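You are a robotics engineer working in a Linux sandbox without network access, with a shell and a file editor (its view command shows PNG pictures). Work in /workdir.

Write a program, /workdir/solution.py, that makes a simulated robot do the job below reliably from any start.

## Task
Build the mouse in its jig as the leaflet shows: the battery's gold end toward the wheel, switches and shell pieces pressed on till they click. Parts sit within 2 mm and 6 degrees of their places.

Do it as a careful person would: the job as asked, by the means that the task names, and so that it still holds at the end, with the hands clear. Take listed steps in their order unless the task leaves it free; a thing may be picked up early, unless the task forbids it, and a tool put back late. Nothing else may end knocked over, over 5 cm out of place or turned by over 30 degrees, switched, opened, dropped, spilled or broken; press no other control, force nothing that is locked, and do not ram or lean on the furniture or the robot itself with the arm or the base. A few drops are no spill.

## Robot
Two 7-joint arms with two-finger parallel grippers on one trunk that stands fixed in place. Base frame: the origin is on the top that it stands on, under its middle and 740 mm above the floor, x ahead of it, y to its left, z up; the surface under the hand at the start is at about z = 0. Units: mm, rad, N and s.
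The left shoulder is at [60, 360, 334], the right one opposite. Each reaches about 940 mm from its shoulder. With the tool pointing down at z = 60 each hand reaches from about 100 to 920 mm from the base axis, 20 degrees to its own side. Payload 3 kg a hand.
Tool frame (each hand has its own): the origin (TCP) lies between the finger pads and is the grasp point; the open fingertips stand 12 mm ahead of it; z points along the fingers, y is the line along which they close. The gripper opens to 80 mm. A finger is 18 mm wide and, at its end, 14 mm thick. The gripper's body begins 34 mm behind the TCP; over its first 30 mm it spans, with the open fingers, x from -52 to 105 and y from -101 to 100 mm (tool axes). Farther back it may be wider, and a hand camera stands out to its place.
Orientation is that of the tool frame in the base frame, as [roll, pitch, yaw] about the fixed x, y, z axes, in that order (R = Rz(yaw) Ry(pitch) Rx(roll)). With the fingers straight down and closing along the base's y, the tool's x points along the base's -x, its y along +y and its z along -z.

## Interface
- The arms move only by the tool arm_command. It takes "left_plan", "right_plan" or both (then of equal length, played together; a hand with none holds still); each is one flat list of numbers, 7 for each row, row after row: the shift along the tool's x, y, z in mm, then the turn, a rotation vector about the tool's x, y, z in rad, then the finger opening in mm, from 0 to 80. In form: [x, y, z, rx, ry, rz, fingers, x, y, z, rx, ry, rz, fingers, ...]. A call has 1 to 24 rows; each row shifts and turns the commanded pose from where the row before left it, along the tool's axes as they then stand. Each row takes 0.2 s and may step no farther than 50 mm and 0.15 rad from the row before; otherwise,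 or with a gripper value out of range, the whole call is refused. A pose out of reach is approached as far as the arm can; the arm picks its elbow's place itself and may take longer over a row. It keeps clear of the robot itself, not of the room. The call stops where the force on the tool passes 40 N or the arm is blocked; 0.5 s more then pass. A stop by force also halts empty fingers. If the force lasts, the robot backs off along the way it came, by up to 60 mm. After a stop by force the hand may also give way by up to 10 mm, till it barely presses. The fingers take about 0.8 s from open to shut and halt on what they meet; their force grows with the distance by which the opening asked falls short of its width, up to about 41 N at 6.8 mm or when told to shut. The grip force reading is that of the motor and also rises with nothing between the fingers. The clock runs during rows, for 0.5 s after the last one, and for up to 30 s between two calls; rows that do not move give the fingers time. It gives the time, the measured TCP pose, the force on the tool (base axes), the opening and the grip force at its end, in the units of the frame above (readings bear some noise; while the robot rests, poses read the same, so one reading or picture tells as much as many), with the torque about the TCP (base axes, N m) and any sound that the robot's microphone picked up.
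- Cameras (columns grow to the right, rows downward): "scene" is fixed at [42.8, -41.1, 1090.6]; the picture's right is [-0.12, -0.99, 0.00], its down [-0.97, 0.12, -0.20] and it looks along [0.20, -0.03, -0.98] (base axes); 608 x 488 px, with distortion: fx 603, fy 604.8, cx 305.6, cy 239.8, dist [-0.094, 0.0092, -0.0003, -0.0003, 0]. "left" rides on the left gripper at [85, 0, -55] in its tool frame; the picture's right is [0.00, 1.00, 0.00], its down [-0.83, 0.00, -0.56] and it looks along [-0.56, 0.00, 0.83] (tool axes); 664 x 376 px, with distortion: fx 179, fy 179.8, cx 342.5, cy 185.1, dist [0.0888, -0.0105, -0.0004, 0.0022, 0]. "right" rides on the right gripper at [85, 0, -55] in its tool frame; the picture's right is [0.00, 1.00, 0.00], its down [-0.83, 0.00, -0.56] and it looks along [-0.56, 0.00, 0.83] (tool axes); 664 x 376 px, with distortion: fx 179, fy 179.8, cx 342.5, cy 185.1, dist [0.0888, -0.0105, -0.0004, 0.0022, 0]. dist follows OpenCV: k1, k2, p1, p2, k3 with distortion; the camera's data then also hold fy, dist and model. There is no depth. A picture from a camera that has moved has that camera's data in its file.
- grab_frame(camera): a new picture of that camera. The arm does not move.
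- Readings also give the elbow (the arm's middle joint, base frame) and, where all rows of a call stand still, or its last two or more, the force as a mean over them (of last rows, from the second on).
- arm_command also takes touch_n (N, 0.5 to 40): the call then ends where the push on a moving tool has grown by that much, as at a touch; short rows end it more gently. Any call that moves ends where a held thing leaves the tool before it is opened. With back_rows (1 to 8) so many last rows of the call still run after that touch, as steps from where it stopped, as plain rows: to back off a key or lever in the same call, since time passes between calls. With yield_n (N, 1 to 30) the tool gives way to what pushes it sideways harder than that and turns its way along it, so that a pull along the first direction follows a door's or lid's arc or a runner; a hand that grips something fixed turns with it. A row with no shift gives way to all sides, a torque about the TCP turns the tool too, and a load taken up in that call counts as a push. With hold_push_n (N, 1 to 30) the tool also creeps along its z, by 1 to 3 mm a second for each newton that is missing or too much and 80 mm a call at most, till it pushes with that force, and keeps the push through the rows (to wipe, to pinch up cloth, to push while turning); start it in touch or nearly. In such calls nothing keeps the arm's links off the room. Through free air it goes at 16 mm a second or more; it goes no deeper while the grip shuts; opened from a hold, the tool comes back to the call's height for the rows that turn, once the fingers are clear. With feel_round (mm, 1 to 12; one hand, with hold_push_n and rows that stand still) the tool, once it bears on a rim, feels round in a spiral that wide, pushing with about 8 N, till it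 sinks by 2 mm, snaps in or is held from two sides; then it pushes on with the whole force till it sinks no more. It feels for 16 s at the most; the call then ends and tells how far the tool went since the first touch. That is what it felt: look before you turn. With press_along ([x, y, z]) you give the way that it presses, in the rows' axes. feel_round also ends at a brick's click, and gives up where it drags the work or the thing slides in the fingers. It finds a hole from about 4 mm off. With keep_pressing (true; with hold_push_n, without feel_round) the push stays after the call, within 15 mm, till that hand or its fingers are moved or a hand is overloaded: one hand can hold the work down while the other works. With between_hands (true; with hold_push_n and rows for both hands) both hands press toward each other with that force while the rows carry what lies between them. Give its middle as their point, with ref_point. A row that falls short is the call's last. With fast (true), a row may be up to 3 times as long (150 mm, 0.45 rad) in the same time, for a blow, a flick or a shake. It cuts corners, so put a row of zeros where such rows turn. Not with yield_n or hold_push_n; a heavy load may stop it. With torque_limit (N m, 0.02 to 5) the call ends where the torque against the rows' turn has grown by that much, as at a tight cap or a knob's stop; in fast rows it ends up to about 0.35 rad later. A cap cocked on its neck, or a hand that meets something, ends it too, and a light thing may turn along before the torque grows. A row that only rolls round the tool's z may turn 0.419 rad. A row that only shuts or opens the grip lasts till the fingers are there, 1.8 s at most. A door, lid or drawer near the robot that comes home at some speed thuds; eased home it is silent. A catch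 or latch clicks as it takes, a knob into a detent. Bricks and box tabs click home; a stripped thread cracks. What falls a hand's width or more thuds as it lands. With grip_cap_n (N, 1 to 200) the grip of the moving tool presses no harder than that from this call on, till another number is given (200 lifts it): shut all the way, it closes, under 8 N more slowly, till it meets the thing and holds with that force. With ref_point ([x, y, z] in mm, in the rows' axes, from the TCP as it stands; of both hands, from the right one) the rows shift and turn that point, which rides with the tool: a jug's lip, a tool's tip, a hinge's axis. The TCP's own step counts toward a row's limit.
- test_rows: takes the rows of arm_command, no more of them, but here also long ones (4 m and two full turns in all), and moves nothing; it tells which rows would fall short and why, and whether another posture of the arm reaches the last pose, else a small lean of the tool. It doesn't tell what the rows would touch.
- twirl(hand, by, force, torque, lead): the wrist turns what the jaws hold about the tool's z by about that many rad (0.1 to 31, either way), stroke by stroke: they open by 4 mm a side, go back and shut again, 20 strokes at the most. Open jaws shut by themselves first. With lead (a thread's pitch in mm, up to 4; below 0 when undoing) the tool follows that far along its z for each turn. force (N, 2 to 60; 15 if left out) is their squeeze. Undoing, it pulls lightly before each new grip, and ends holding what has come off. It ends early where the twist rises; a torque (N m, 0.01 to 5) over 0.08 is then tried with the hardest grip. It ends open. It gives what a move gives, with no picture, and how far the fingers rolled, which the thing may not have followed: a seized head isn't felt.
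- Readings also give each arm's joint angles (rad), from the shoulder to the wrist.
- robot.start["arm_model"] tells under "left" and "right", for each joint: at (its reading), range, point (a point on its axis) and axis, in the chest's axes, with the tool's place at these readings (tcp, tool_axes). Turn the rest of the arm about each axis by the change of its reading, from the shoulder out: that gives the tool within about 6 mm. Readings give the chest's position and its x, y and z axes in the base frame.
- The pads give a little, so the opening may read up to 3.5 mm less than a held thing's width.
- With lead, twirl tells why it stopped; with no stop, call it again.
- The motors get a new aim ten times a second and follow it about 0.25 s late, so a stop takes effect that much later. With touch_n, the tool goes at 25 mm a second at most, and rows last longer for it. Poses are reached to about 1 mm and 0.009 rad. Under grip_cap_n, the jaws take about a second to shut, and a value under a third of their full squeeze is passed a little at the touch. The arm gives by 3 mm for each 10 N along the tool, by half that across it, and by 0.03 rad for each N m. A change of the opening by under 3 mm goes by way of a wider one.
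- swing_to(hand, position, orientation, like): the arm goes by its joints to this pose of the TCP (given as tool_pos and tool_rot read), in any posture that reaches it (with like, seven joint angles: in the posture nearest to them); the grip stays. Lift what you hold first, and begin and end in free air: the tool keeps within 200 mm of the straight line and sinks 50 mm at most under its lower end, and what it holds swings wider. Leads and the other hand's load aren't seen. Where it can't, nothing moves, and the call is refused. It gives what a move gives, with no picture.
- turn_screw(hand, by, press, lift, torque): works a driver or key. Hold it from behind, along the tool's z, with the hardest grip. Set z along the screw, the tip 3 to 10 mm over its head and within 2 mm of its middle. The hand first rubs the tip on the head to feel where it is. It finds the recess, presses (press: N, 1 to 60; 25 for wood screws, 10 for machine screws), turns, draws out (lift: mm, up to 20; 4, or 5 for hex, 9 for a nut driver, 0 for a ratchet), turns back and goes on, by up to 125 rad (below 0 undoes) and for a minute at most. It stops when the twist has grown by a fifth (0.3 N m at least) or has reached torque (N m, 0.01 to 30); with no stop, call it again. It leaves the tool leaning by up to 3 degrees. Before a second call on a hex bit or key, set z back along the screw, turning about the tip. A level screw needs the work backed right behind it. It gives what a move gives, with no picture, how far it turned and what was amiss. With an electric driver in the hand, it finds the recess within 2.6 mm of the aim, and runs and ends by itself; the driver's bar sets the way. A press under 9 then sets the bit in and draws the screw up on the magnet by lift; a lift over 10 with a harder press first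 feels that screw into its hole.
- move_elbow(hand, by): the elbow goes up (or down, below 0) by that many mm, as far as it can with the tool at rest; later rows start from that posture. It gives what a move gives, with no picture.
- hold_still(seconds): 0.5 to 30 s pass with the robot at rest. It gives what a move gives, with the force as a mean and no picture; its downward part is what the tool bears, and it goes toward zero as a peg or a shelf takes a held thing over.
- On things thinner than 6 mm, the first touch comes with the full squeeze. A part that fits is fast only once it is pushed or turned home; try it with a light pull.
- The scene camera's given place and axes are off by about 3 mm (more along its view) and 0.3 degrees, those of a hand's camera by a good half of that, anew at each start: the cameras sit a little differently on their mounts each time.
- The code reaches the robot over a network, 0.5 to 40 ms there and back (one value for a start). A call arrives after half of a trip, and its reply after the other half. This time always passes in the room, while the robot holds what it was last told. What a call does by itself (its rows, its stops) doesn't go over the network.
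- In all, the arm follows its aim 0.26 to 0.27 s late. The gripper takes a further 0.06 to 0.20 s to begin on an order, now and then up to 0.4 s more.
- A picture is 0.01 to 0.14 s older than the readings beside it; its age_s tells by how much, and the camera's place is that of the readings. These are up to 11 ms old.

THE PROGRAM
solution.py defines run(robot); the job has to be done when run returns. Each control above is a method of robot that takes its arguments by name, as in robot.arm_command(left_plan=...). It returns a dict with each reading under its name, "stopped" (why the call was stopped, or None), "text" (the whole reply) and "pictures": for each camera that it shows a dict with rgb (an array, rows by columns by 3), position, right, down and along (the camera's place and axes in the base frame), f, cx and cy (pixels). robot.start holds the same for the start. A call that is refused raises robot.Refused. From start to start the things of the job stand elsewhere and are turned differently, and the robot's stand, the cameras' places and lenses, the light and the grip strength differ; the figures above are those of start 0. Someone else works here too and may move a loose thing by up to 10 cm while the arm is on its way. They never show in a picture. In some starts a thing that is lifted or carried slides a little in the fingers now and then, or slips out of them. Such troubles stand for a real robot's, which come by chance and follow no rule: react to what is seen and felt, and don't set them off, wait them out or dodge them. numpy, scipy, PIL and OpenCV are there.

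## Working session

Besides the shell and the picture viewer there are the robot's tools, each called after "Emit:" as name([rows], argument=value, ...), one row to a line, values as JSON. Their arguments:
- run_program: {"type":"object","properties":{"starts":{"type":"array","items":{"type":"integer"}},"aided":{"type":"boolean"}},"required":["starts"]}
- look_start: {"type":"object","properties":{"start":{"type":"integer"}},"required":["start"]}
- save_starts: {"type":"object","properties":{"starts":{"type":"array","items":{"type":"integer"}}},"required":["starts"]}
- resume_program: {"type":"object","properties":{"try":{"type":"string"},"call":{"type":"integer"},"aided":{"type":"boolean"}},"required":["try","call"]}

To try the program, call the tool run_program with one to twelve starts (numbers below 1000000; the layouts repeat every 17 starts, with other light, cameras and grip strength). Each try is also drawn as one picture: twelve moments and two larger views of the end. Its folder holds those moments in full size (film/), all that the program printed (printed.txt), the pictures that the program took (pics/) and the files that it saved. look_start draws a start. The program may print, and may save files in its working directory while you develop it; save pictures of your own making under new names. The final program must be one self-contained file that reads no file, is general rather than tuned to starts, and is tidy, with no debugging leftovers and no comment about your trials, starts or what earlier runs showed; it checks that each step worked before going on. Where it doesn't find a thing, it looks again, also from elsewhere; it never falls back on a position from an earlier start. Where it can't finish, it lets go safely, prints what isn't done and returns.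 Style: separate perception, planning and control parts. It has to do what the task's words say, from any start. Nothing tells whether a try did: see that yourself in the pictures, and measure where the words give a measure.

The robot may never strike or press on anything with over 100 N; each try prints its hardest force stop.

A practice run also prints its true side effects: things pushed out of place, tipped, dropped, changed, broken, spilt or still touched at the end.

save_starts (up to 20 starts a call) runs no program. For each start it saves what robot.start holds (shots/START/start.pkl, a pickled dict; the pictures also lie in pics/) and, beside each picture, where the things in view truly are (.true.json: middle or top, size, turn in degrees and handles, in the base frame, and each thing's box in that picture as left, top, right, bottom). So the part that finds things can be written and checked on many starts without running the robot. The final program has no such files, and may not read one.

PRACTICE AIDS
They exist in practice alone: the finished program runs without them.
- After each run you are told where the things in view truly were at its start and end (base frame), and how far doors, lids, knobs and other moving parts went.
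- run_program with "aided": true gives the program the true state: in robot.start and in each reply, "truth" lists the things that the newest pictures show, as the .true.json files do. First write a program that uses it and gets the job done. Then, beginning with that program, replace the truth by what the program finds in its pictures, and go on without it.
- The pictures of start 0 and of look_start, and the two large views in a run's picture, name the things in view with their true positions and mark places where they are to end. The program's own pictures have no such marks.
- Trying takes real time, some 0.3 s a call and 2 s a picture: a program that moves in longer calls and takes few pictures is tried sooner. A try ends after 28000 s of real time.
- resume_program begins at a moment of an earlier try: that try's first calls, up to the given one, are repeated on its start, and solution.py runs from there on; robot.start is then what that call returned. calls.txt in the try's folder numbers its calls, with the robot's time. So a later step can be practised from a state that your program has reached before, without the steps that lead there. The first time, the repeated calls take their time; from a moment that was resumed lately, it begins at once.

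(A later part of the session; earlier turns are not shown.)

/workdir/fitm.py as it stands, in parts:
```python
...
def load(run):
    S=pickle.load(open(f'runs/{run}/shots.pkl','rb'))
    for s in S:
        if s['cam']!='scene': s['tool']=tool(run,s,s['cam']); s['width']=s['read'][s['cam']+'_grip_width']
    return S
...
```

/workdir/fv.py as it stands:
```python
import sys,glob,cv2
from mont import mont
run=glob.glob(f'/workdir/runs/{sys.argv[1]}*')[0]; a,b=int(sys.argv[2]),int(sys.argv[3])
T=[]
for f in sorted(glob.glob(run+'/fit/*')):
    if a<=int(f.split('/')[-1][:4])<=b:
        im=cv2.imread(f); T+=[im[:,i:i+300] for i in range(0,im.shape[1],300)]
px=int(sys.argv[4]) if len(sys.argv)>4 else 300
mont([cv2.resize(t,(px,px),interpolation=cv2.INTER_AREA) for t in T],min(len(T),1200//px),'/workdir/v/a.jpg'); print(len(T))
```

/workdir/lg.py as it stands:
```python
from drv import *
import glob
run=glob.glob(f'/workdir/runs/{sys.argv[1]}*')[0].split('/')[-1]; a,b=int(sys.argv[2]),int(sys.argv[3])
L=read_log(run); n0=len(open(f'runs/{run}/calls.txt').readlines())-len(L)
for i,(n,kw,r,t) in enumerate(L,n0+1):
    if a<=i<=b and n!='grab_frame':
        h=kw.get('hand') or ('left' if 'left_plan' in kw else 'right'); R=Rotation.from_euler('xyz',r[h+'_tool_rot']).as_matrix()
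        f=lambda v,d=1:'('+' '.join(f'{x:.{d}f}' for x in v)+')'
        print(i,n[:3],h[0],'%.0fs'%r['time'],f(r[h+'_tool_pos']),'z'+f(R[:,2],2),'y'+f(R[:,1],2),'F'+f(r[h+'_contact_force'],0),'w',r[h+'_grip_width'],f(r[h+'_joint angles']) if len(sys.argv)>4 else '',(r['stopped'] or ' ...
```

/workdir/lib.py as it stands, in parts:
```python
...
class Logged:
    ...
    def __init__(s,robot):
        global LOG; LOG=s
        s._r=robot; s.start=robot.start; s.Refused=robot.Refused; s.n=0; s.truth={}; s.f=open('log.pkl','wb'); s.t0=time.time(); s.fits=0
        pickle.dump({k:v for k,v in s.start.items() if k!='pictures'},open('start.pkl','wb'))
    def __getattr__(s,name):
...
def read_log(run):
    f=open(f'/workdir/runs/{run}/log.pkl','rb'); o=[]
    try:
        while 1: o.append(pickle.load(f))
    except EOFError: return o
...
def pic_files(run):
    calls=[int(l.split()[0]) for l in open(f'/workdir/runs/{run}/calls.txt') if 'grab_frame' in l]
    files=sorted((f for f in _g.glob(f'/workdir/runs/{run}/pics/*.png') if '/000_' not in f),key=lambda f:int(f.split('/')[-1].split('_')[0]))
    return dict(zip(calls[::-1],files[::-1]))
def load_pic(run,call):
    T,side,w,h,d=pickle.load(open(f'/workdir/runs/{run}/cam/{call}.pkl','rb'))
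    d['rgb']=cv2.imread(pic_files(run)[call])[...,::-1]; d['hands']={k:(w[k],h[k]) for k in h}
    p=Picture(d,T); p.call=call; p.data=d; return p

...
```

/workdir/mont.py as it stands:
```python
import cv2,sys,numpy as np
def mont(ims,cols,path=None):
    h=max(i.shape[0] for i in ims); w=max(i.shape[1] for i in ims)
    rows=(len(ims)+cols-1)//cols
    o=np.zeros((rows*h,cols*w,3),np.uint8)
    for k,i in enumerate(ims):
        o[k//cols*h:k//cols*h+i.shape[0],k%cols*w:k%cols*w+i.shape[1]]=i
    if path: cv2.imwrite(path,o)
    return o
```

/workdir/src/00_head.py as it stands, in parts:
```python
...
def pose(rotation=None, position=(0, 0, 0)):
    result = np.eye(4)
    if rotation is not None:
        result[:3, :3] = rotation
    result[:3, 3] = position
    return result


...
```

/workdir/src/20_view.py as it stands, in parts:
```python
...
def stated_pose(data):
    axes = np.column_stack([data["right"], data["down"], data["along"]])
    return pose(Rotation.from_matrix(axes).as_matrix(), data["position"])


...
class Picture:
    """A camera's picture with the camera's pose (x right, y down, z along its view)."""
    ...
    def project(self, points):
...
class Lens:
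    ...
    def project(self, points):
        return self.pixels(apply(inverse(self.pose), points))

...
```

```bash
cd /workdir; cut -c1-170 runs/029_start37/out.txt | head -90
```

```text
  calibrated left 48 [299.95 -84.83  12.  ] [  0.   0. -90.] [ 0.27 -2.14  0.93] [-0.1 -0.1 -0. ]
  calibrated right 45 [300.02 -85.06  12.01] [ -0.   0. -90.] [ 1.32 -0.92 -2.9 ] [-0.  0.  0.]
  examined 54 [453. -37.  22.] 575 2 False ('battery', array([455.4, -37.1,  18.9]), 1.01)
  examined 60 [462.  46.  17.] 199 2 False ('lens', array([461.8,  45.8,  19.3]), 1.09)
  examined 66 [386. -79.  17.] 141 2 False ('nose strip', array([385.1, -79.6,  15.5]), 0.82)
  examined 72 [412. -92.  17.] 85 2 False ('weight', array([417. , -90.9,  18.2]), 1.1)
  examined 78 [460.  95.  16.] 84 2 False ('switch', array([459.7,  94.8,  16.3]), 1.01)
  examined 84 [427. 144.  29.] 2177 2 False ('palm cover', array([437.4, 144.8,  27.5]), 1.17)
  examined 91 [ 323. -256.   23.] 846 2 False ('circuit board', array([ 319.5, -258.3,   21.2]), 0.86)
  examined 98 [ 163. -222.    5.] 93 2 False ('right button', array([ 148.4, -225. ,    8. ]), 0.9)
  REFUSED 99 swing_to left [ 282.17 -398.58   72.38]
  REFUSED 101 swing_to left [ 276.11 -358.16  156.91]
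  examined 104 [ 229. -350.   19.] 143 2 False ('speed key', array([ 235.7, -343.5,   15.5]), 1.04)
  examined 110 [ 349. -375.   17.] 120 2 False ('weight', array([ 339.1, -372.3,   18.4]), 1.05)
  examined 116 [ 450. -216.   16.] 89 2 False ('switch', array([ 449. , -215.9,   16.6]), 1.05)
  examined 126 [147.  49.   5.] 132 2 False ('left button', array([158.7,  59.3,   7.8]), 0.89)
126 lens  [253s cpu 36s]
  again 1.02 0.35 cost 1.8
  grasp left [-0.31 -0.29  0.04] [-0.   0.1 -0. ] width 4.1 of 4.8 [ 0.2 -0.4  1.1]
  held 1 [-0.19 -0.12 -0.14] [-0.1  0.3 -0.2] 9 0.32 3.8
  hover 138 left [-0.11 -0.   22.03] [180.  -0.   0.]
  held 1 [-0.04 -0.07 -0.06] [ 0.3  0.1 -0.3] 28 0.89 3.8
   poke [-0.37  0.35  0.66] False 3.8
  base 149 [-0.07 -0.22 -0.01] [ 0.  -0.  -0.2] 1.71 placed [-0.09  0.45 -0.1 ] [-0.6  0.4  0.2] 1.16
149 circuit board  [285s cpu 38s]
  again 0.85 0.35 cost 0.7
  grasp left [ 0.03  0.06 -0.04] [-0.2 -0.1  0.1] width 13.8 of 14.3 [ 0.8 -0.4  1.2]
  held 1 [-0.32  0.09 -0.27] [ 0.8 -0.   0.1] 121 0.77 13.8
  hover 160 left [ 0.   34.08 19.96] [127.3 127.3  -0. ]
  held 1 [-0.32 -0.03 -0.71] [ 0.3 -5.   0.1] 159 0.99 13.8
   poke [-0.33 -0.38 -0.56] False 13.8
  base 171 [-0.34 -0.22 -0.01] [-0.  -0.   0.5] 1.62 placed [ 0.12 -0.45 -0.11] [ 0.3 -0.3 -0.9] 1.19
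171 switch  [316s cpu 41s]
  again 0.85 0.1 cost 2.9
  grasp left [-0.31  0.19  0.31] [-0.2  0.1 -0.1] width 11.5 of 12.7 [ 0.4 -0.2  0. ]
  held 1 [-0.01 -0.05  0.07] [ 0.1 -0.2 -0. ] 21 0.69 11.5
  hover 182 left [ 5.8   0.   16.42] [180.  -0.  -0.]
  held 1 [ 0.07 -0.21  0.12] [-0.1 -0.  -0. ] 23 0.77 11.5
   poke [ 0.53  0.42 -0.41] True 11.5
  base 193 [-0.08 -0.03 -0.02] [-0.  -0.  -0.6] 1.51 placed [-0.46  0.01 -0.27] [-0.6 -2.1  0.7] 1.06
193 switch  [342s cpu 44s]
  again 0.84 0.12 cost 3.3
  grasp left [-0.05  0.03 -0.15] [ 0.1 -0.2  0.1] width 11.6 of 12.7 [ 0.4  0.1 -0.3]
  held 1 [-0.13  0.05 -0.08] [-0.   0.1  0. ] 26 0.88 11.6
  hover 204 left [-5.49 -0.   15.95] [180.  -0.  -0.]
  held 1 [0.06 0.04 0.08] [-0.  -0.1  0. ] 13 0.58 11.6
   poke [ 0.08 -0.07 -0.53] True 11.6
  base 215 [ 0.1  -0.32 -0.04] [-0. -0. -0.] 1.47 placed [ 0.22  0.27 -0.45] [ 0.1  1.6 -0.8] 0.99
215 wheel  [374s cpu 46s]
  review 221 [ 0.34  0.22 -0.47] [-0.5  0.  -0.5] 1.08
  again 0.73 0.19 cost 1.3
  grasp left [-0.1  -0.    0.06] [-0.  -0.1 -0. ] width 6.1 of 7.2 [-0.3 -0.2  0.3]
  held 1 [-0.12  0.17 -0.17] [ 0.5 -0.  -0. ] 4 0.25 6.1
  hover 232 left [ 0.   -0.1  17.06] [127.3 127.3   0. ]
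  held 1 [ 0.11 -0.15  0.13] [-0.2 -0.  -0.3] 13 0.72 6.1
   poke [ 0.36  0.17 -0.43] False 6.1
  base 244 [ 0.28 -0.29 -0.03] [-0.  -0.  -0.1] 1.63 placed [-1.2   0.26 -0.23] [0.1 8.  0.4] 1.03
   press [ 0.77 -1.71 -0.17] [-0.1  0.  -0.1] False [ 0.3 33.7 48.4]
!! 249 the left arm stopped on its way: stopped in row 1 (left hand): the force on the tool passed its limit at 40 N (the readings are from after the stop); the commanded
250 wheel  [424s cpu 53s]
  REFUSED 275 swing_to left [ 235.21 -392.35   97.3 ]
  REFUSED 287 swing_to right [131.06 208.12  94.3 ]
  REFUSED 301 swing_to left [ 163.74 -222.39   86.85]
  REFUSED 310 swing_to right [ 87.86 205.64  79.51]
  REFUSED 321 swing_to left [  50.92 -111.85   94.3 ]
  !! the left arm stopped on its way: out of reach [[1.4  0.36 0.11 2.24 0.29 0.9  0.88]]
  REFUSED 325 swing_to left [ 190.02 -201.38   89.79]
  !! the left arm stopped on its way: out of reach [[ 1.36  0.46  0.02  2.16 -1.    0.52 -2.65]]
  REFUSED 328 swing_to left [ 174.2  -204.81   76.  ]
  !! the left arm stopped on its way: out of reach [[ 0.47  0.74  0.85  2.1  -0.71  0.6  -3.36]]
  REFUSED 346 swing_to right [248.32 323.83  83.33]
  !! the right arm finds no free way [[ 1.76  0.07  0.62  2.72 -0.53  1.15 -1.24]]
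  !! the right arm finds no free way [[ 1.69  0.12  0.51  2.71 -1.36  0.58 -0.19]]
  REFUSED 360 swing_to left [ -38.06 -126.4   106.61]
  !! the left arm stopped on its way: out of reach [[ 1.5   0.41  0.23  2.11  0.05  1.02 -0.49]]
  !! the left arm finds no free way [[ 1.57  0.61  0.26  1.79  0.09  1.65 -1.21]]
  !! search no camera can be brought there
  examined 381 [504. 299.  19.] 73 3 True None
  REFUSED 397 swing_to right [164.19 195.03  96.53]
  !! the left arm stopped in a swing: stopped (left hand): the force on the tool passed its limit at 40 N (the readings are from after the stop); the commanded pose is no
  !! the left arm stopped in a swing: stopped (left hand): the arm was blocked; the commanded pose is now the measured one [[-0.64 -0.03 -0.01  2.86  0.46  1.07 -0.85]]
  !! the left arm stopped in a swing: stopped (left hand): the arm was blocked; the commanded pose is now the measured one [[-0.45  0.09 -0.01  2.8  -0.08  0.91 -0.03]]
  REFUSED 430 swing_to right [131.06 208.12  94.3 ]
  examined 451 [ 21. 589.   4.] 115 3 True None
  examined 460 [ 30. 683.   5.] 52 3 True None
  examined 469 [ 96. 691.  13.] 70 3 True None
  examined 478 [164. 790.   7.] 964 3 True None
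  examined 487 [222. 713.   7.] 79 3 True None
  examined 496 [236. 797.  13.] 926 3 True None
  examined 508 [303. 798.  13.] 68 3 True None
```

```bash
cd /workdir && python lg.py 029_start37 244 251; python lg.py 029_start37 398 412 j; python fv.py 029_start37 215 245 240; for s in 38 39; do echo; cut -c1-170 runs/029_start$s/out.txt | grep -v "held\|hover\|grasp "| head -44; done
```

```text
245 swi l 338s (333.4 -86.3 109.9) z(-0.00 0.00 -1.00) y(-0.02 -1.00 -0.00) F(-0 -1 0) w 11.2   
246 arm l 339s (332.6 -85.5 75.8) z(-0.00 0.00 -1.00) y(-0.02 -1.00 -0.00) F(0 0 0) w 0.0   
247 arm l 345s (334.1 -87.5 60.3) z(-0.00 -0.00 -1.00) y(-0.02 -1.00 0.00) F(0 -1 8) w 0.0   
248 arm l 346s (334.2 -87.4 60.2) z(-0.00 -0.00 -1.00) y(-0.02 -1.00 0.00) F(-0 -2 11) w 0.0   
249 arm l 346s (333.9 -87.4 60.7) z(-0.00 -0.00 -1.00) y(-0.02 -1.00 0.00) F(-1 0 2) w 0.0  ft hand): the force on the tool passed its limit a 
250 arm l 348s (333.3 -87.3 110.3) z(-0.00 -0.00 -1.00) y(-0.02 -1.00 0.00) F(0 -0 0) w 0.0   
251 swi l 351s (319.2 -69.9 114.1) z(-0.08 0.29 -0.95) y(1.00 0.00 -0.08) F(0 -0 0) w 0.0   
398 arm r 614s (164.9 193.8 98.4) z(-0.37 -0.00 -0.93) y(0.00 1.00 -0.00) F(0 -0 0) w 80.1 (1.1 0.5 0.2 2.1 0.4 0.8 1.0)  
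400 swi r 617s (302.1 -175.6 95.6) z(-0.36 -0.35 -0.87) y(-0.06 0.94 -0.35) F(0 -0 -0) w 80.1 (0.3 0.1 0.4 2.7 -0.1 0.9 0.8)  
401 swi r 620s (68.3 -622.1 116.0) z(-0.61 0.06 -0.79) y(0.77 0.29 -0.57) F(0 -1 1) w 80.1 (-1.1 -0.2 -0.1 2.9 -0.8 0.9 0.8)  
403 swi r 623s (230.7 -559.6 120.7) z(-0.66 -0.33 -0.67) y(-0.23 0.94 -0.24) F(-0 -0 0) w 80.1 (-0.3 -0.0 -0.2 2.8 -0.8 1.1 0.0)  
404 swi r 624s (500.8 -534.6 106.7) z(-0.17 -0.19 -0.97) y(-0.29 0.95 -0.13) F(0 -0 -0) w 80.1 (-0.3 0.2 0.0 2.4 -0.4 0.6 -0.3)  
406 swi r 627s (380.0 -469.3 470.4) z(0.00 -0.00 -1.00) y(0.00 1.00 -0.00) F(0 0 0) w 80.1 (-0.3 -0.7 -0.0 2.4 -0.0 1.5 -0.3)  
407 swi l 630s (523.0 433.8 101.4) z(-0.09 -0.31 -0.94) y(-0.73 0.67 -0.15) F(0 1 0) w 0.0 (-0.2 0.3 0.0 2.4 0.4 0.7 0.2)  
409 swi l 631s (467.9 466.3 98.5) z(-0.13 -0.31 -0.94) y(-0.74 0.66 -0.12) F(0 -0 -0) w 0.0 (-0.3 0.2 -0.0 2.5 0.4 0.7 0.2)  the force on the tool passed its limit at 40 N (t 
410 swi l 632s (461.3 465.5 99.0) z(-0.14 -0.32 -0.94) y(-0.72 0.68 -0.12) F(-1 1 0) w 0.0 (-0.3 0.2 -0.0 2.5 0.4 0.7 0.1)  the arm was blocked; the commanded pose is now th 
411 swi l 634s (455.2 466.7 100.4) z(-0.14 -0.31 -0.94) y(-0.71 0.70 -0.12) F(-0 -1 0) w 0.0 (-0.3 0.2 -0.0 2.5 0.4 0.7 0.1)  the arm was blocked; the commanded pose is now th 
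412 swi l 635s (419.9 476.4 120.3) z(-0.18 -0.24 -0.95) y(-0.57 0.81 -0.10) F(-0 0 0) w 0.0 (-0.3 0.0 -0.1 2.6 0.2 0.8 0.0)  
13

  calibrated left 48 [249.98 -84.89  12.01] [  0.   -0.  -89.9] [-1.57 -0.5   2.05] [-0.1  0.3 -0.2]
  calibrated right 42 [250.16 -84.91  12.02] [  0.  -0. -90.] [-0.04 -0.63  1.99] [-0.2 -0.   0.2]
  examined 54 [ 376. -141.   29.] 1193 2 False ('palm cover', array([ 378.3, -164.9,   27.6]), 0.94)
  examined 63 [141.  -8.  17.] 178 3 True ('right button', array([130.8,  -4.4,  13. ]), 0.72)
  examined 69 [431. -83.  19.] 133 2 False ('speed key', array([436.3, -79.5,  15.6]), 1.06)
  examined 78 [ 399. -153.   16.] 38 3 True None
  examined 84 [ 348. -236.   22.] 619 2 False ('battery', array([ 347.5, -243.3,   19. ]), 1.07)
  REFUSED 87 swing_to left [ 100.89 -199.3   122.35]
  REFUSED 88 swing_to left [ 115.33 -189.38   75.74]
  examined 90 [  98. -108.    5.] 58 2 False ('nose strip', array([  96.7, -111.1,    3.8]), 1.52)
  examined 96 [393. -88.  16.] 85 2 False ('switch', array([392.8, -87.7,  16.5]), 1.03)
  examined 102 [402.  13.  17.] 111 2 False ('weight', array([405.5,   6.9,  17.9]), 1.04)
  examined 108 [162. -62.  16.] 110 2 False ('weight', array([157.3, -64.4,  18. ]), 0.99)
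  examined 117 [145. 105.  23.] 571 3 True ('circuit board', array([135.6, 118.4,  21.9]), 0.77)
  examined 123 [231. 168.  17.] 197 2 False ('lens', array([231.8, 169.3,  19.5]), 1.22)
  examined 123 [231. 168.  17.] 82 2 False ('switch', array([231.6, 200.3,  16.6]), 1.06)
  examined 133 [370. 127.  25.] 1360 2 False ('left button', array([369.8, 121.4,  20.1]), 0.97)
133 lens  [360s cpu 98s]
  again 1.06 0.42 cost 2.2
   poke [-0.07 -0.49  0.37] False 4.1
  base 157 [-0.15 -0.58 -0.01] [ 0.  -0.  -0.1] 1.78 placed [ 0.08 -0.04 -0.48] [-0.2  0.2  0.2] 1.34
157 circuit board  [393s cpu 100s]
158 circuit board  [395s cpu 101s]
158 circuit board  [395s cpu 101s]
158 circuit board  [395s cpu 101s]
158 circuit board  [395s cpu 101s]
158 circuit board  [395s cpu 101s]
158 circuit board  [395s cpu 101s]
158 circuit board  [395s cpu 101s]
159 [399s cpu 101s]

  calibrated left 47 [299.97 -34.76  12.  ] [  0.    0.  -89.9] [ 1.05 -0.91  0.01] [ 0.2 -0.1  0. ]
  REFUSED 28 swing_to right [ 298.31 -138.92  103.73]
  calibrated right 47 [300.07 -34.96  11.99] [  0.   -0.  -89.9] [0.36 0.58 2.31] [ 0.3  0.2 -0.1]
  examined 55 [361. 162.  25.] 757 2 False ('left button', array([351.3, 166.8,  28.6]), 0.77)
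  examined 61 [446.  48.  19.] 117 2 False ('speed key', array([447.1,  43.8,  16.2]), 1.07)
  examined 67 [454. -22.  17.] 151 2 False ('nose strip', array([453. , -22.9,  16.2]), 1.01)
  examined 73 [216.  76.  17.] 171 2 False ('lens', array([214.6,  77.4,  19.8]), 0.94)
  examined 81 [ 155. -154.    5.] 87 2 False ('right button', array([ 138.9, -169.9,    7.8]), 0.87)
  examined 87 [321. 251.  16.] 89 2 False ('switch', array([320.3, 251. ,  16.7]), 0.95)
  examined 93 [378. 263.  29.] 1804 2 False ('palm cover', array([386.4, 264.5,  27.5]), 1.17)
  examined 99 [235.   8.  16.] 98 2 False ('weight', array([237.5,  15. ,  19.4]), 1.1)
  examined 105 [145. -34.   4.] 61 2 False ('switch', array([144.5, -33. ,   4.6]), 0.94)
  examined 114 [245.  74.  16.] 101 2 False ('weight', array([248.8,  69.1,  19.5]), 1.11)
  examined 121 [ 466. -111.   23.] 851 2 False ('circuit board', array([ 466.9, -106.8,   20.7]), 0.9)
  examined 127 [ 405. -210.   22.] 634 2 False ('battery', array([ 402. , -214.1,   19.4]), 1.02)
127 lens  [262s cpu 38s]
  again 0.83 0.45 cost 1.8
   poke [-0.34 -0.2   0.56] False 4.2
  base 152 [-0.1  -0.64  0.  ] [ 0.  0. -0.] 1.8 placed [-0.12  0.47  0.05] [ 0.6  0.2 -0.2] 1.0
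152 circuit board  [295s cpu 41s]
  again 0.92 0.23 cost 1.4
   poke [ 0.11 -0.38 -0.51] False 13.9
  base 175 [ 0.98 -1.23  0.01] [0.  0.  1.2] 1.43 placed [ 0.04 -0.36  0.72] [ 0.5  0.3 -1.6] 1.11
175 switch  [326s cpu 44s]
  again 0.85 0.14 cost 3.3
   poke [ 0.7   0.42 -0.31] True 11.9
  base 197 [ 0.76 -0.55  0.01] [ 0.   0.  -0.3] 1.46 placed [-0.7  -0.71  0.87] [-1.3  1.3  1.3] 0.95
197 switch  [355s cpu 47s]
  again 0.89 0.1 cost 3.2
   poke [-0.3   0.03 -0.47] False 12.1
   push [ 0.34  0.6  -0.77] [0.  0.2 0.2] False
  base 222 [ 0.19 -0.5   0.01] [ 0.  -0.   0.1] 1.55 placed [0.09 0.55 1.54] [3.9 3.1 1.1] 1.13
   press [0.81 0.2  0.2 ] [ 0.3 -0.1 -0. ] True [18.38 36.37 32.2 ]
  base 231 [0.88 0.02 0.  ] [ 0.  -0.  -0.1] 1.57 placed [0.33 0.45 0.58] [0.9 3.4 1.6] 1.1
231 wheel  [408s cpu 52s]
  review 237 [ 0.53  0.39 -0.35] [ 1.6  0.  -0.4] 0.71
  again -0.18 0.22 cost 1.8
!! 242 it is no longer where it was seen
242 wheel  [425s cpu 56s]
  review 247 [-0.41 -0.47 -0.36] [ 0.  -0.   0.5] 1.13
  again 0.01 0.37 cost 1.8
!! 251 it is no longer where it was seen
251 wheel  [435s cpu 58s]
  review 256 [0.19 0.62 0.41] [ 0.7  0.  -0.9] 1.07
```

View /workdir/v/a.jpg

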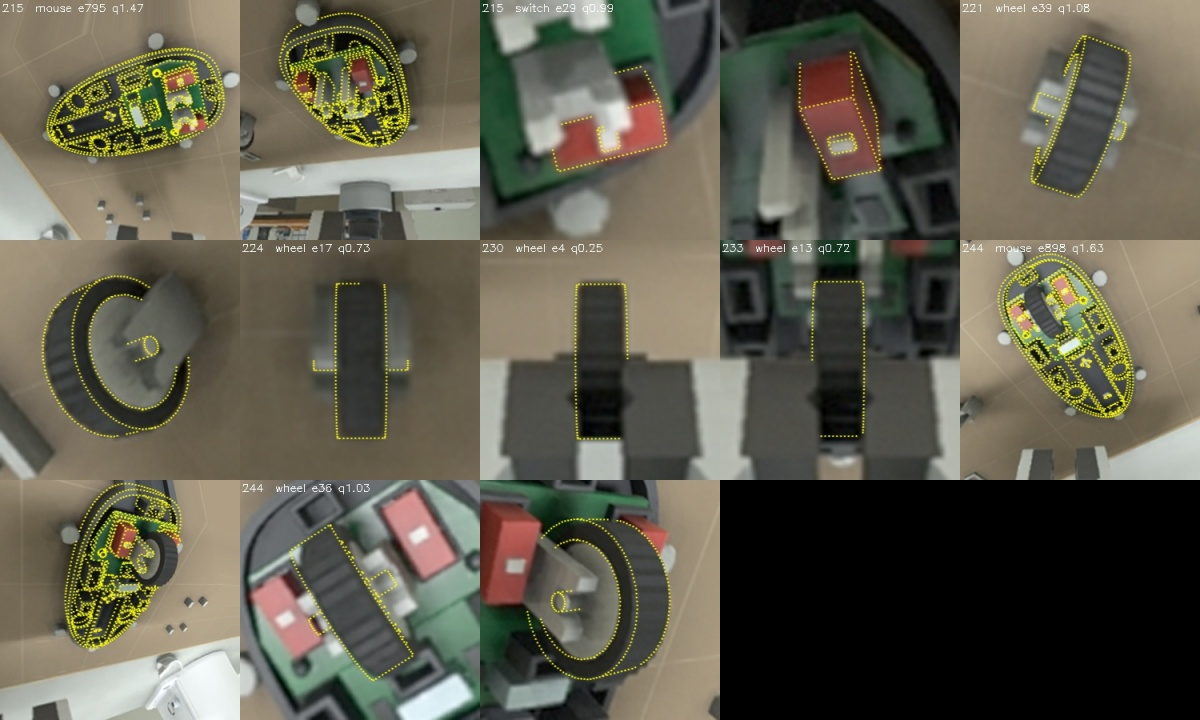

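View /workdir/runs/029_start37/film.png

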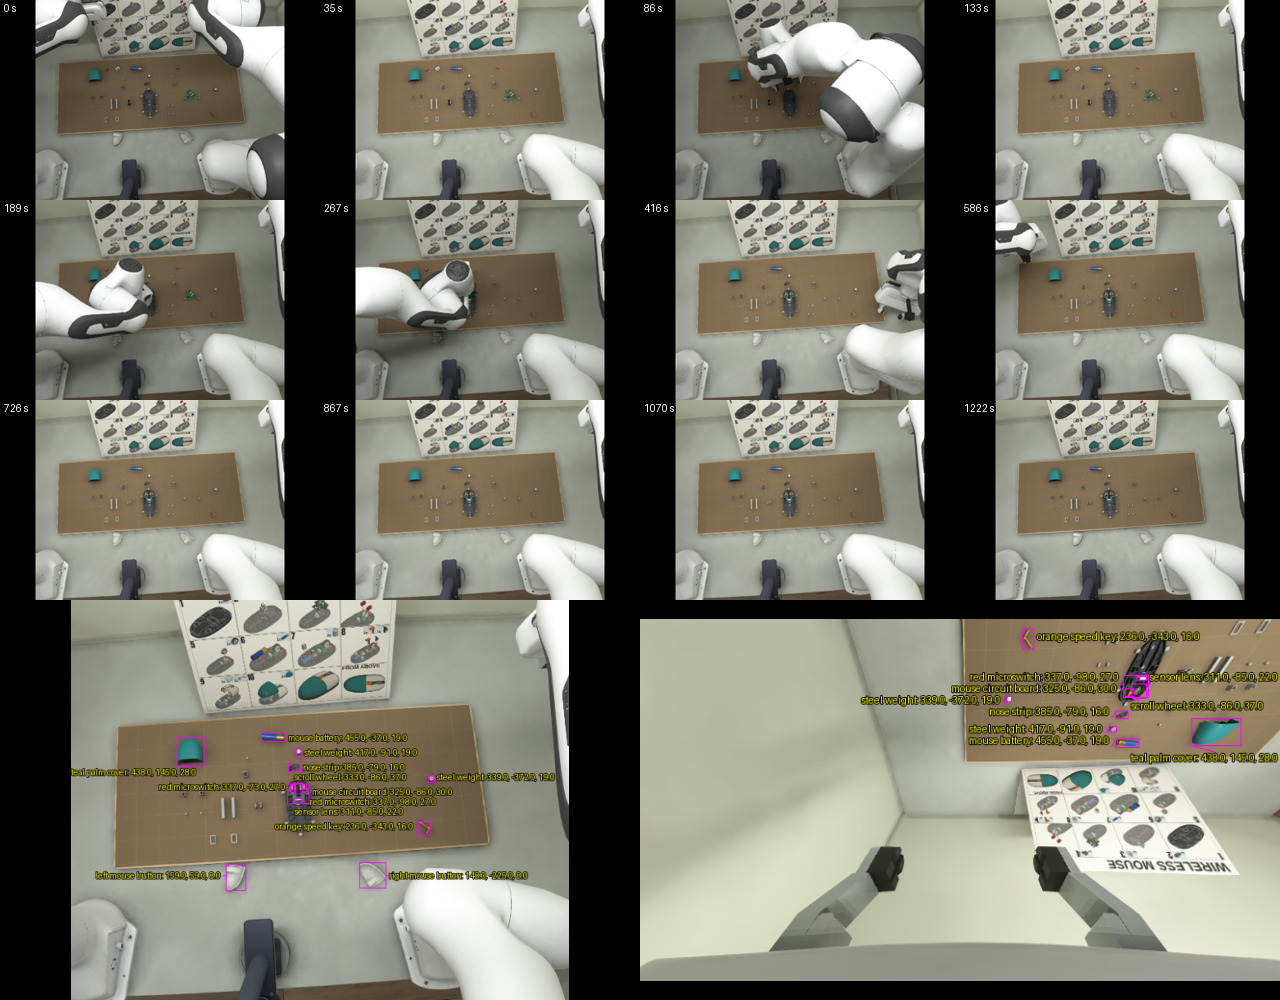

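```bash
cd /workdir && cat > t1.py <<'EOF'
from drv import *
run='029_start37'; T=[]
for c in sorted(pic_files(run)):
    if 405<c<660 and os.path.exists(f'runs/{run}/cam/{c}.pkl'):
        p=load_pic(run,c)
        if p.pose[1,3]>300 and p.pose[1,2]>0: print(c,p.pose[:3,3],p.pose[:3,2]); im=np.uint8(p.rgb[...,::-1]).copy(); cv2.putText(im,str(c),(5,20),0,.6,(0,0,255)); T.append((p.pose[1,2],im))
T=[t[1] for t in sorted(T,key=lambda t:-t[0])[:4]]
T+=[cv2.imread(f'shots/{s}/pics/000_left.png') for s in(3,4)]
mont(T,2,'v/a.jpg')
EOF
python t1.py; cat shots/*/pics/*.true.json | grep -o '"name": "[^"]*"' | sort | uniq -c; cut -c1-170 runs/029_start40/out.txt | grep -v "grasp "| sed -n '36,100p'
```

```text
408 [469.27 392.52 176.52] [ 0.31  0.12 -0.94]
445 [ 45.38 621.16 182.39] [ 0.04  0.05 -1.  ]
454 [ 13.37 651.87 101.53] [ 0.34  0.66 -0.67]
463 [ 96.88 669.27 114.35] [-0.05  0.64 -0.77]
478 [181.27 710.4  119.16] [-0.02  0.77 -0.63]
481 [223.76 685.32 141.66] [ 0.11  0.45 -0.89]
493 [180.27 752.72  88.49] [ 0.9   0.04 -0.43]
496 [274.24 757.76 101.67] [-0.52  0.53 -0.67]
499 [155.79 727.   143.32] [-0.34  0.15 -0.93]
502 [305.08 776.85 114.1 ] [-0.06  0.64 -0.77]
525 [274.48 655.84 103.88] [ 0.15  0.85 -0.51]
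528 [369.35 744.04 105.78] [-0.47  0.62 -0.63]
531 [ 34.76 625.94 142.17] [ 0.21  0.38 -0.9 ]
546 [156.64 693.49 117.63] [-0.02  0.77 -0.63]
549 [384.17 776.15 100.18] [ 0.34  0.66 -0.67]
593 [107.98 583.33 143.63] [ 0.21  0.38 -0.9 ]
596 [192.57 608.82 140.17] [ 0.11  0.45 -0.89]
605 [105.8  633.46 142.47] [-0.34  0.15 -0.93]
626 [307.81 758.53  91.6 ] [ 0.77  0.24 -0.59]
     96 "name": "brown work board"
     72 "name": "grey mouse base"
    111 "name": "left mouse button"
    108 "name": "mouse battery"
    111 "name": "mouse circuit board"
    111 "name": "mouse leaflet"
    108 "name": "nose strip"
    102 "name": "orange speed key"
    162 "name": "red microswitch"
    111 "name": "right mouse button"
     99 "name": "scroll wheel"
    105 "name": "sensor lens"
    189 "name": "steel weight"
    111 "name": "teal palm cover"
  again 0.84 0.4 cost 0.8
  held 1 [-0.31 -0.06 -0.72] [-1.2 -5.  -0.4] 147 0.95 13.5
  hover 191 left [-0.   34.07 20.24] [127.3 127.3  -0. ]
  held 1 [-0.19 -0.11 -0.66] [-0.6 -4.4 -0.1] 147 0.95 13.5
   poke [ 0.19  0.07 -0.21] False 13.5
  base 202 [-0.06 -0.42 -0.02] [-0.   0.  -0.1] 1.63 placed [ 0.19  0.03 -0.12] [ 0.3 -0.   0.1] 1.22
202 switch  [382s cpu 56s]
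  again 0.88 0.19 cost 3.2
  held 1 [-0.28  0.05 -0.25] [-0.1  0.1  0.1] 21 0.71 11.7
  hover 215 right [-5.53  0.   15.91] [180.  -0.  -0.]
  held 1 [-0.1   0.17 -0.12] [ 0. -0.  0.] 17 0.7 11.7
   poke [-0.19 -0.41 -0.39] True 11.7
  base 226 [ 0.11 -0.71 -0.03] [-0.  -0.  -0.1] 1.56 placed [-0.52 -0.18 -0.18] [ 0.4 -2.3 -0.7] 1.03
226 switch  [413s cpu 59s]
  again 0.88 0.45 cost 3.0
  held 1 [-0.11 -0.01 -0.11] [ 0.  -0.1 -0. ] 19 0.63 11.7
  hover 237 right [-5.34 -0.   16.3 ] [  0. 180.   0.]
  held 1 [-0.12  0.   -0.14] [ 0.  -0.2  0. ] 19 0.63 11.7
   poke [-0.6   0.3  -0.57] True 11.7
  base 248 [-0.35 -0.79 -0.04] [-0.  -0.   0.3] 1.59 placed [-0.05  0.1  -0.06] [ 4.2  3.9 -0.8] 1.11
248 wheel  [445s cpu 62s]
  review 254 [ 0.15 -0.11 -0.66] [ 0.3 -0.   0.4] 0.79
  again 0.34 0.21 cost 1.4
  held 1 [-0.02  0.15 -0.03] [ 0.2 -0.   0.2] 0 -0.02 6.0
  hover 266 right [ 0.   -0.13 17.54] [-127.3 -127.3    0. ]
  held 1 [0.28 0.13 0.3 ] [ 0.2 -0.   0.1] 8 0.46 6.0
   poke [ 0.6   0.14 -0.42] False 6.0
  base 277 [-0.3  -0.74 -0.06] [-0. -0.  0.] 1.71 placed [ 0.15  0.23 -0.54] [-0.   1.7  0.7] 1.25
277 battery  [487s cpu 68s]
  again 0.96 0.18 cost 2.0
  held 1 [-0.02 -0.01  0.04] [ 0.  -1.3 -0.9] 84 0.76 13.0
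  hover 290 left [-0.    0.41  9.1 ] [127.3 127.3   0. ]
  held 1 [ 0.36 -0.01  0.13] [-0.   0.1 -0.4] 84 0.76 13.0
   poke [-0.14 -0.05  6.04] False 13.0
  base 301 [-0.4  -0.61 -0.06] [-0. -0.  0.] 1.56 placed [-0.09 -0.21  3.07] [6.2 0.  0.1] 1.05
   press [-0.09 -0.54  4.35] [-0.1 -0.6  0.2] False [  0.  -24.7  28.6]
  base 310 [-0.4  -0.77 -0.05] [-0. -0.  0.] 1.66 placed [ 0.03 -0.08 -0.06] [0.6 0.  0.4] 1.04
310 weight  [555s cpu 75s]
  REFUSED 310 swing_to left [ 239.57 -285.69  110.  ]
!! 311 the left arm stopped on its way: out of reach
311 weight  [565s cpu 79s]
  REFUSED 312 swing_to left [ 239.57 -285.69  110.  ]
!! 313 the left arm stopped on its way: out of reach
313 weight  [572s cpu 80s]
  REFUSED 313 swing_to left [ 231.15 -267.3   110.  ]
!! 314 the left arm stopped on its way: out of reach
314 weight  [577s cpu 82s]
  REFUSED 314 swing_to left [ 231.15 -267.3   110.  ]
!! 315 the left arm stopped on its way: out of reach
315 weight  [581s cpu 84s]
  REFUSED 316 swing_to left [ 231.15 -267.3   110.  ]
!! 317 the left arm stopped on its way: out of reach
317 weight  [586s cpu 85s]
  REFUSED 317 swing_to left [ 245.05 -286.18  110.  ]
!! 318 the left arm stopped on its way: out of reach
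318 weight  [589s cpu 87s]
  REFUSED 318 swing_to left [ 231.15 -267.3   110.  ]
!! 319 the left arm stopped on its way: out of reach
319 weight  [594s cpu 89s]
  again 1.26 0.1 cost 5.5
  held 1 [-0.06  0.44 -0.01] [ 0.4 -0.1  0.3] 15 0.76 9.6
  hover 332 left [-2.51  4.35 14.1 ] [139.3 -80.4  37.3]
  held 1 [-0.12 -0.34 -0.11] [-0.5  0.1 -0.3] 19 0.93 9.6
   poke [-0.01  0.49  1.04] False 9.6
  base 344 [ 0.4  -0.79 -0.05] [-0.  -0.  -0.3] 1.75 placed [-0.15  1.53  0.42] [ 9.6 -1.2  0. ] 1.09
```

View /workdir/v/a.jpg

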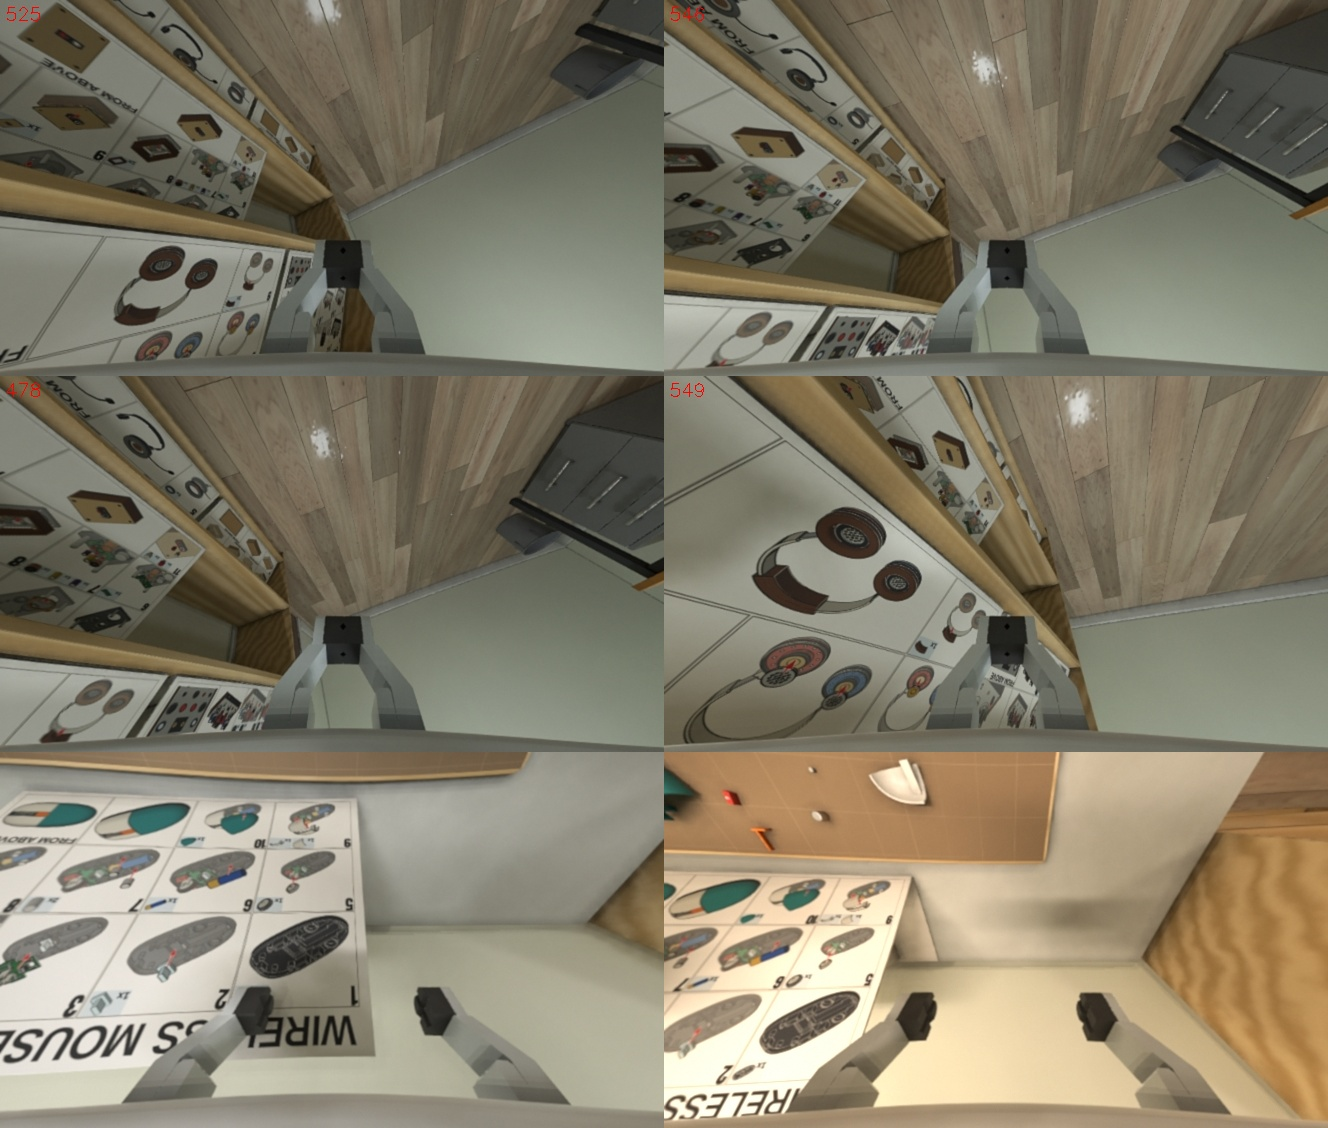

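```bash
cd /workdir && cat > t1.py <<'EOF'
from drv import *
d=pickle.load(open('shots/4/start.pkl','rb'))['pictures']['left']; p=Picture(d,stated_pose(d))
for px in((476,206),(551,81),(597,2)):
    print(least_squares(lambda v:p.project(np.r_[v,0])-px,[400,400]).x-(250,-85))
L=read_log('029_start40')
for i in (310,312,313,316): print(L[i][2]['text'][:330].replace('\n','|'),L[i][2]['left_joint angles'],L[i][2]['right_joint angles'])
EOF
python t1.py;  cut -c1-170 runs/029_start40/out.txt | grep -v "grasp "| sed -n '101,135p'; grep -h -A1 REFUSED runs/029*/out.txt | grep -B1 "out of reach" | grep REFUSED | sort -k5 | uniq -f 3 | head -40
```

```text
[419.97 638.79]
[180.67 640.44]
[102.29 637.79]
time: 476.2|left_tool_pos: [242.8, -272.1, 107.2]|left_tool_rot: [-3.141, 0.103, -1.065]|left_contact_force: [-0.6, -0.5, 0.2]|left_moment: [0.01, -0.01, -0.02]|left_grip_width: 19.1|left_gripper_force: 0.1|left_joint angles: [0.796, 0.764, 0.576, 1.667, -0.456, 0.958, -2.658]|left_elbow: [214.4, 136.3, 514.2]|left hand out of r [0.796, 0.764, 0.576, 1.667, -0.456, 0.958, -2.658] [-0.304, -0.698, -0.019, 2.358, -0.012, 1.482, -0.318]
time: 484.2|left_tool_pos: [250.4, -283.2, 106.8]|left_tool_rot: [-3.133, -0.047, 1.89]|left_contact_force: [-0.6, 0.8, -0.2]|left_moment: [-0.02, 0.0, 0.0]|left_grip_width: 19.1|left_gripper_force: 0.0|left_joint angles: [0.852, 0.75, 0.503, 1.662, -0.426, 0.89, 0.278]|left_elbow: [210.4, 133.5, 516.1]|left hand out of reach, a [0.852, 0.75, 0.503, 1.662, -0.426, 0.89, 0.278] [-0.304, -0.698, -0.019, 2.358, -0.012, 1.482, -0.318]
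time: 487.7|left_tool_pos: [254.4, -282.0, 107.6]|left_tool_rot: [3.042, 0.346, 1.981]|left_contact_force: [0.1, 0.3, -0.2]|left_moment: [0.02, -0.03, -0.01]|left_grip_width: 19.1|left_gripper_force: 0.0|left_joint angles: [1.012, 0.609, 0.253, 1.929, -0.773, 0.368, 0.745]|left_elbow: [174.9, 137.1, 547.5]|left hand out of reach [1.012, 0.609, 0.253, 1.929, -0.773, 0.368, 0.745] [-0.304, -0.698, -0.019, 2.358, -0.012, 1.482, -0.316]
time: 495.2|left_tool_pos: [244.4, -273.6, 106.2]|left_tool_rot: [-3.133, 0.379, 2.034]|left_contact_force: [0.5, -0.5, 0.3]|left_moment: [-0.02, 0.03, -0.01]|left_grip_width: 19.1|left_gripper_force: 0.1|left_joint angles: [1.363, 0.564, -0.082, 2.053, -0.117, 0.155, 0.304]|left_elbow: [115.9, 127.5, 555.0]|left hand out of rea [1.363, 0.564, -0.082, 2.053, -0.117, 0.155, 0.304] [-0.304, -0.698, -0.019, 2.358, -0.012, 1.482, -0.316]
   press [0.28 0.32 0.14] [ 0.  -0.  -0.1] False [-16.7 -24.5  28.4]
  base 354 [ 0.72 -0.94 -0.06] [-0.  -0.  -0.2] 1.67 placed [-0.23  0.22 -0.64] [-4.6  0.1  0. ] 1.24
354 weight  [653s cpu 96s]
  again 1.05 0.18 cost 3.0
  held 1 [-0.24  0.16 -0.24] [ 0.1  0.1 -0. ] 24 1.01 10.0
  hover 366 right [ 0.03  0.04 15.17] [  90.  -155.9    0. ]
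  held 1 [-0.06 -0.01  0.04] [-0.4 -0.2  0. ] 26 1.1 10.0
   poke [-0.08  0.4   1.58] False 10.0
  base 377 [ 0.75 -0.87 -0.07] [-0.  -0.  -0.3] 1.68 placed [-0.4   0.19 -0.46] [-4.   2.9  0. ] 1.3
377 speed key  [687s cpu 102s]
  again 0.9 0.35 cost 3.3
  held 1 [0.37 1.04 0.41] [-2.   0.1  2.8] 49 0.86 8.6
  hover 389 right [ 0.   -0.37 34.62] [110.4 110.4 -29.6]
  held 1 [0.18 0.47 0.22] [ 0.3 -0.5  0.7] 16 0.38 8.7
   poke [-0.   -0.21 -0.17] False 8.6
   push [ 0.19  0.91 -0.67] [-0.1 -0.2  0.2] False
  base 402 [ 0.74 -0.69 -0.06] [-0.  -0.  -0.3] 1.52 placed [ 1.09  0.64 -0.79] [12.3 -2.1 -0.1] 0.33
   press [ 1.11  0.53 -0.84] [-0.  -0.4 -0.1] False [ 0.17 26.58 49.49]
  base 411 [ 0.6  -0.93 -0.05] [ 0.  -0.  -0.2] 1.47 placed [ 0.73  0.18 -1.02] [11.2 -2.1 -0.8] 0.35
   press [ 0.85  0.36 -0.95] [ 0.1 -0.2 -0.1] False [ 0.18 26.58 49.49]
  base 420 [ 0.73 -0.87 -0.07] [ 0.  -0.  -0.2] 1.48 placed [ 1.06  0.9  -0.08] [13.5 -2.2 -2.3] 0.32
!! 420 it does not sit in its place
421 speed key  [810s cpu 109s]
  REFUSED 455 swing_to left [ 142.83 -205.56   84.84]
  REFUSED 467 swing_to right [151.18 218.31  94.31]
  REFUSED 478 swing_to left [  82.67 -166.73   94.83]
  !! the left arm stopped in a swing: stopped (left hand): the force on the tool passed its limit at 55 N (the readings are from after the stop); the commanded pose is no
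  !! the left arm stopped in a swing: stopped (left hand): the force on the tool passed its limit at 40 N (the readings are from after the stop); the commanded pose is no
  !! the left arm stopped in a swing: stopped (left hand): the force on the tool passed its limit at 40 N (the readings are from after the stop); the commanded pose is no
  !! the left arm stopped in a swing: stopped (left hand): the force on the tool passed its limit at 40 N (the readings are from after the stop); the commanded pose is no
  !! search no camera can be brought there
  REFUSED 507 swing_to right [ 98.85  83.24 110.29]
  examined 509 [50. 38.  4.] 12 2 False None
  examined 515 [ 24. -59.   4.] 13 2 False None
  REFUSED 519 swing_to right [195.35 238.23  69.28]
  REFUSED 321 swing_to left [  50.92 -111.85   94.3 ]
  REFUSED 360 swing_to left [ -38.06 -126.4   106.61]
  REFUSED 328 swing_to left [ 174.2  -204.81   76.  ]
  REFUSED 325 swing_to left [ 190.02 -201.38   89.79]
  REFUSED 313 swing_to left [ 231.15 -267.3   110.  ]
  REFUSED 310 swing_to left [ 239.57 -285.69  110.  ]
  REFUSED 317 swing_to left [ 245.05 -286.18  110.  ]
  REFUSED 1074 swing_to right [ 31.62 121.89  99.4 ]
  REFUSED 1219 swing_to right [ 42.8  157.88 107.21]
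  REFUSED 1220 swing_to right [ 56.2  126.08 116.83]
  REFUSED 1075 swing_to right [ 79.7  110.97 143.49]
```

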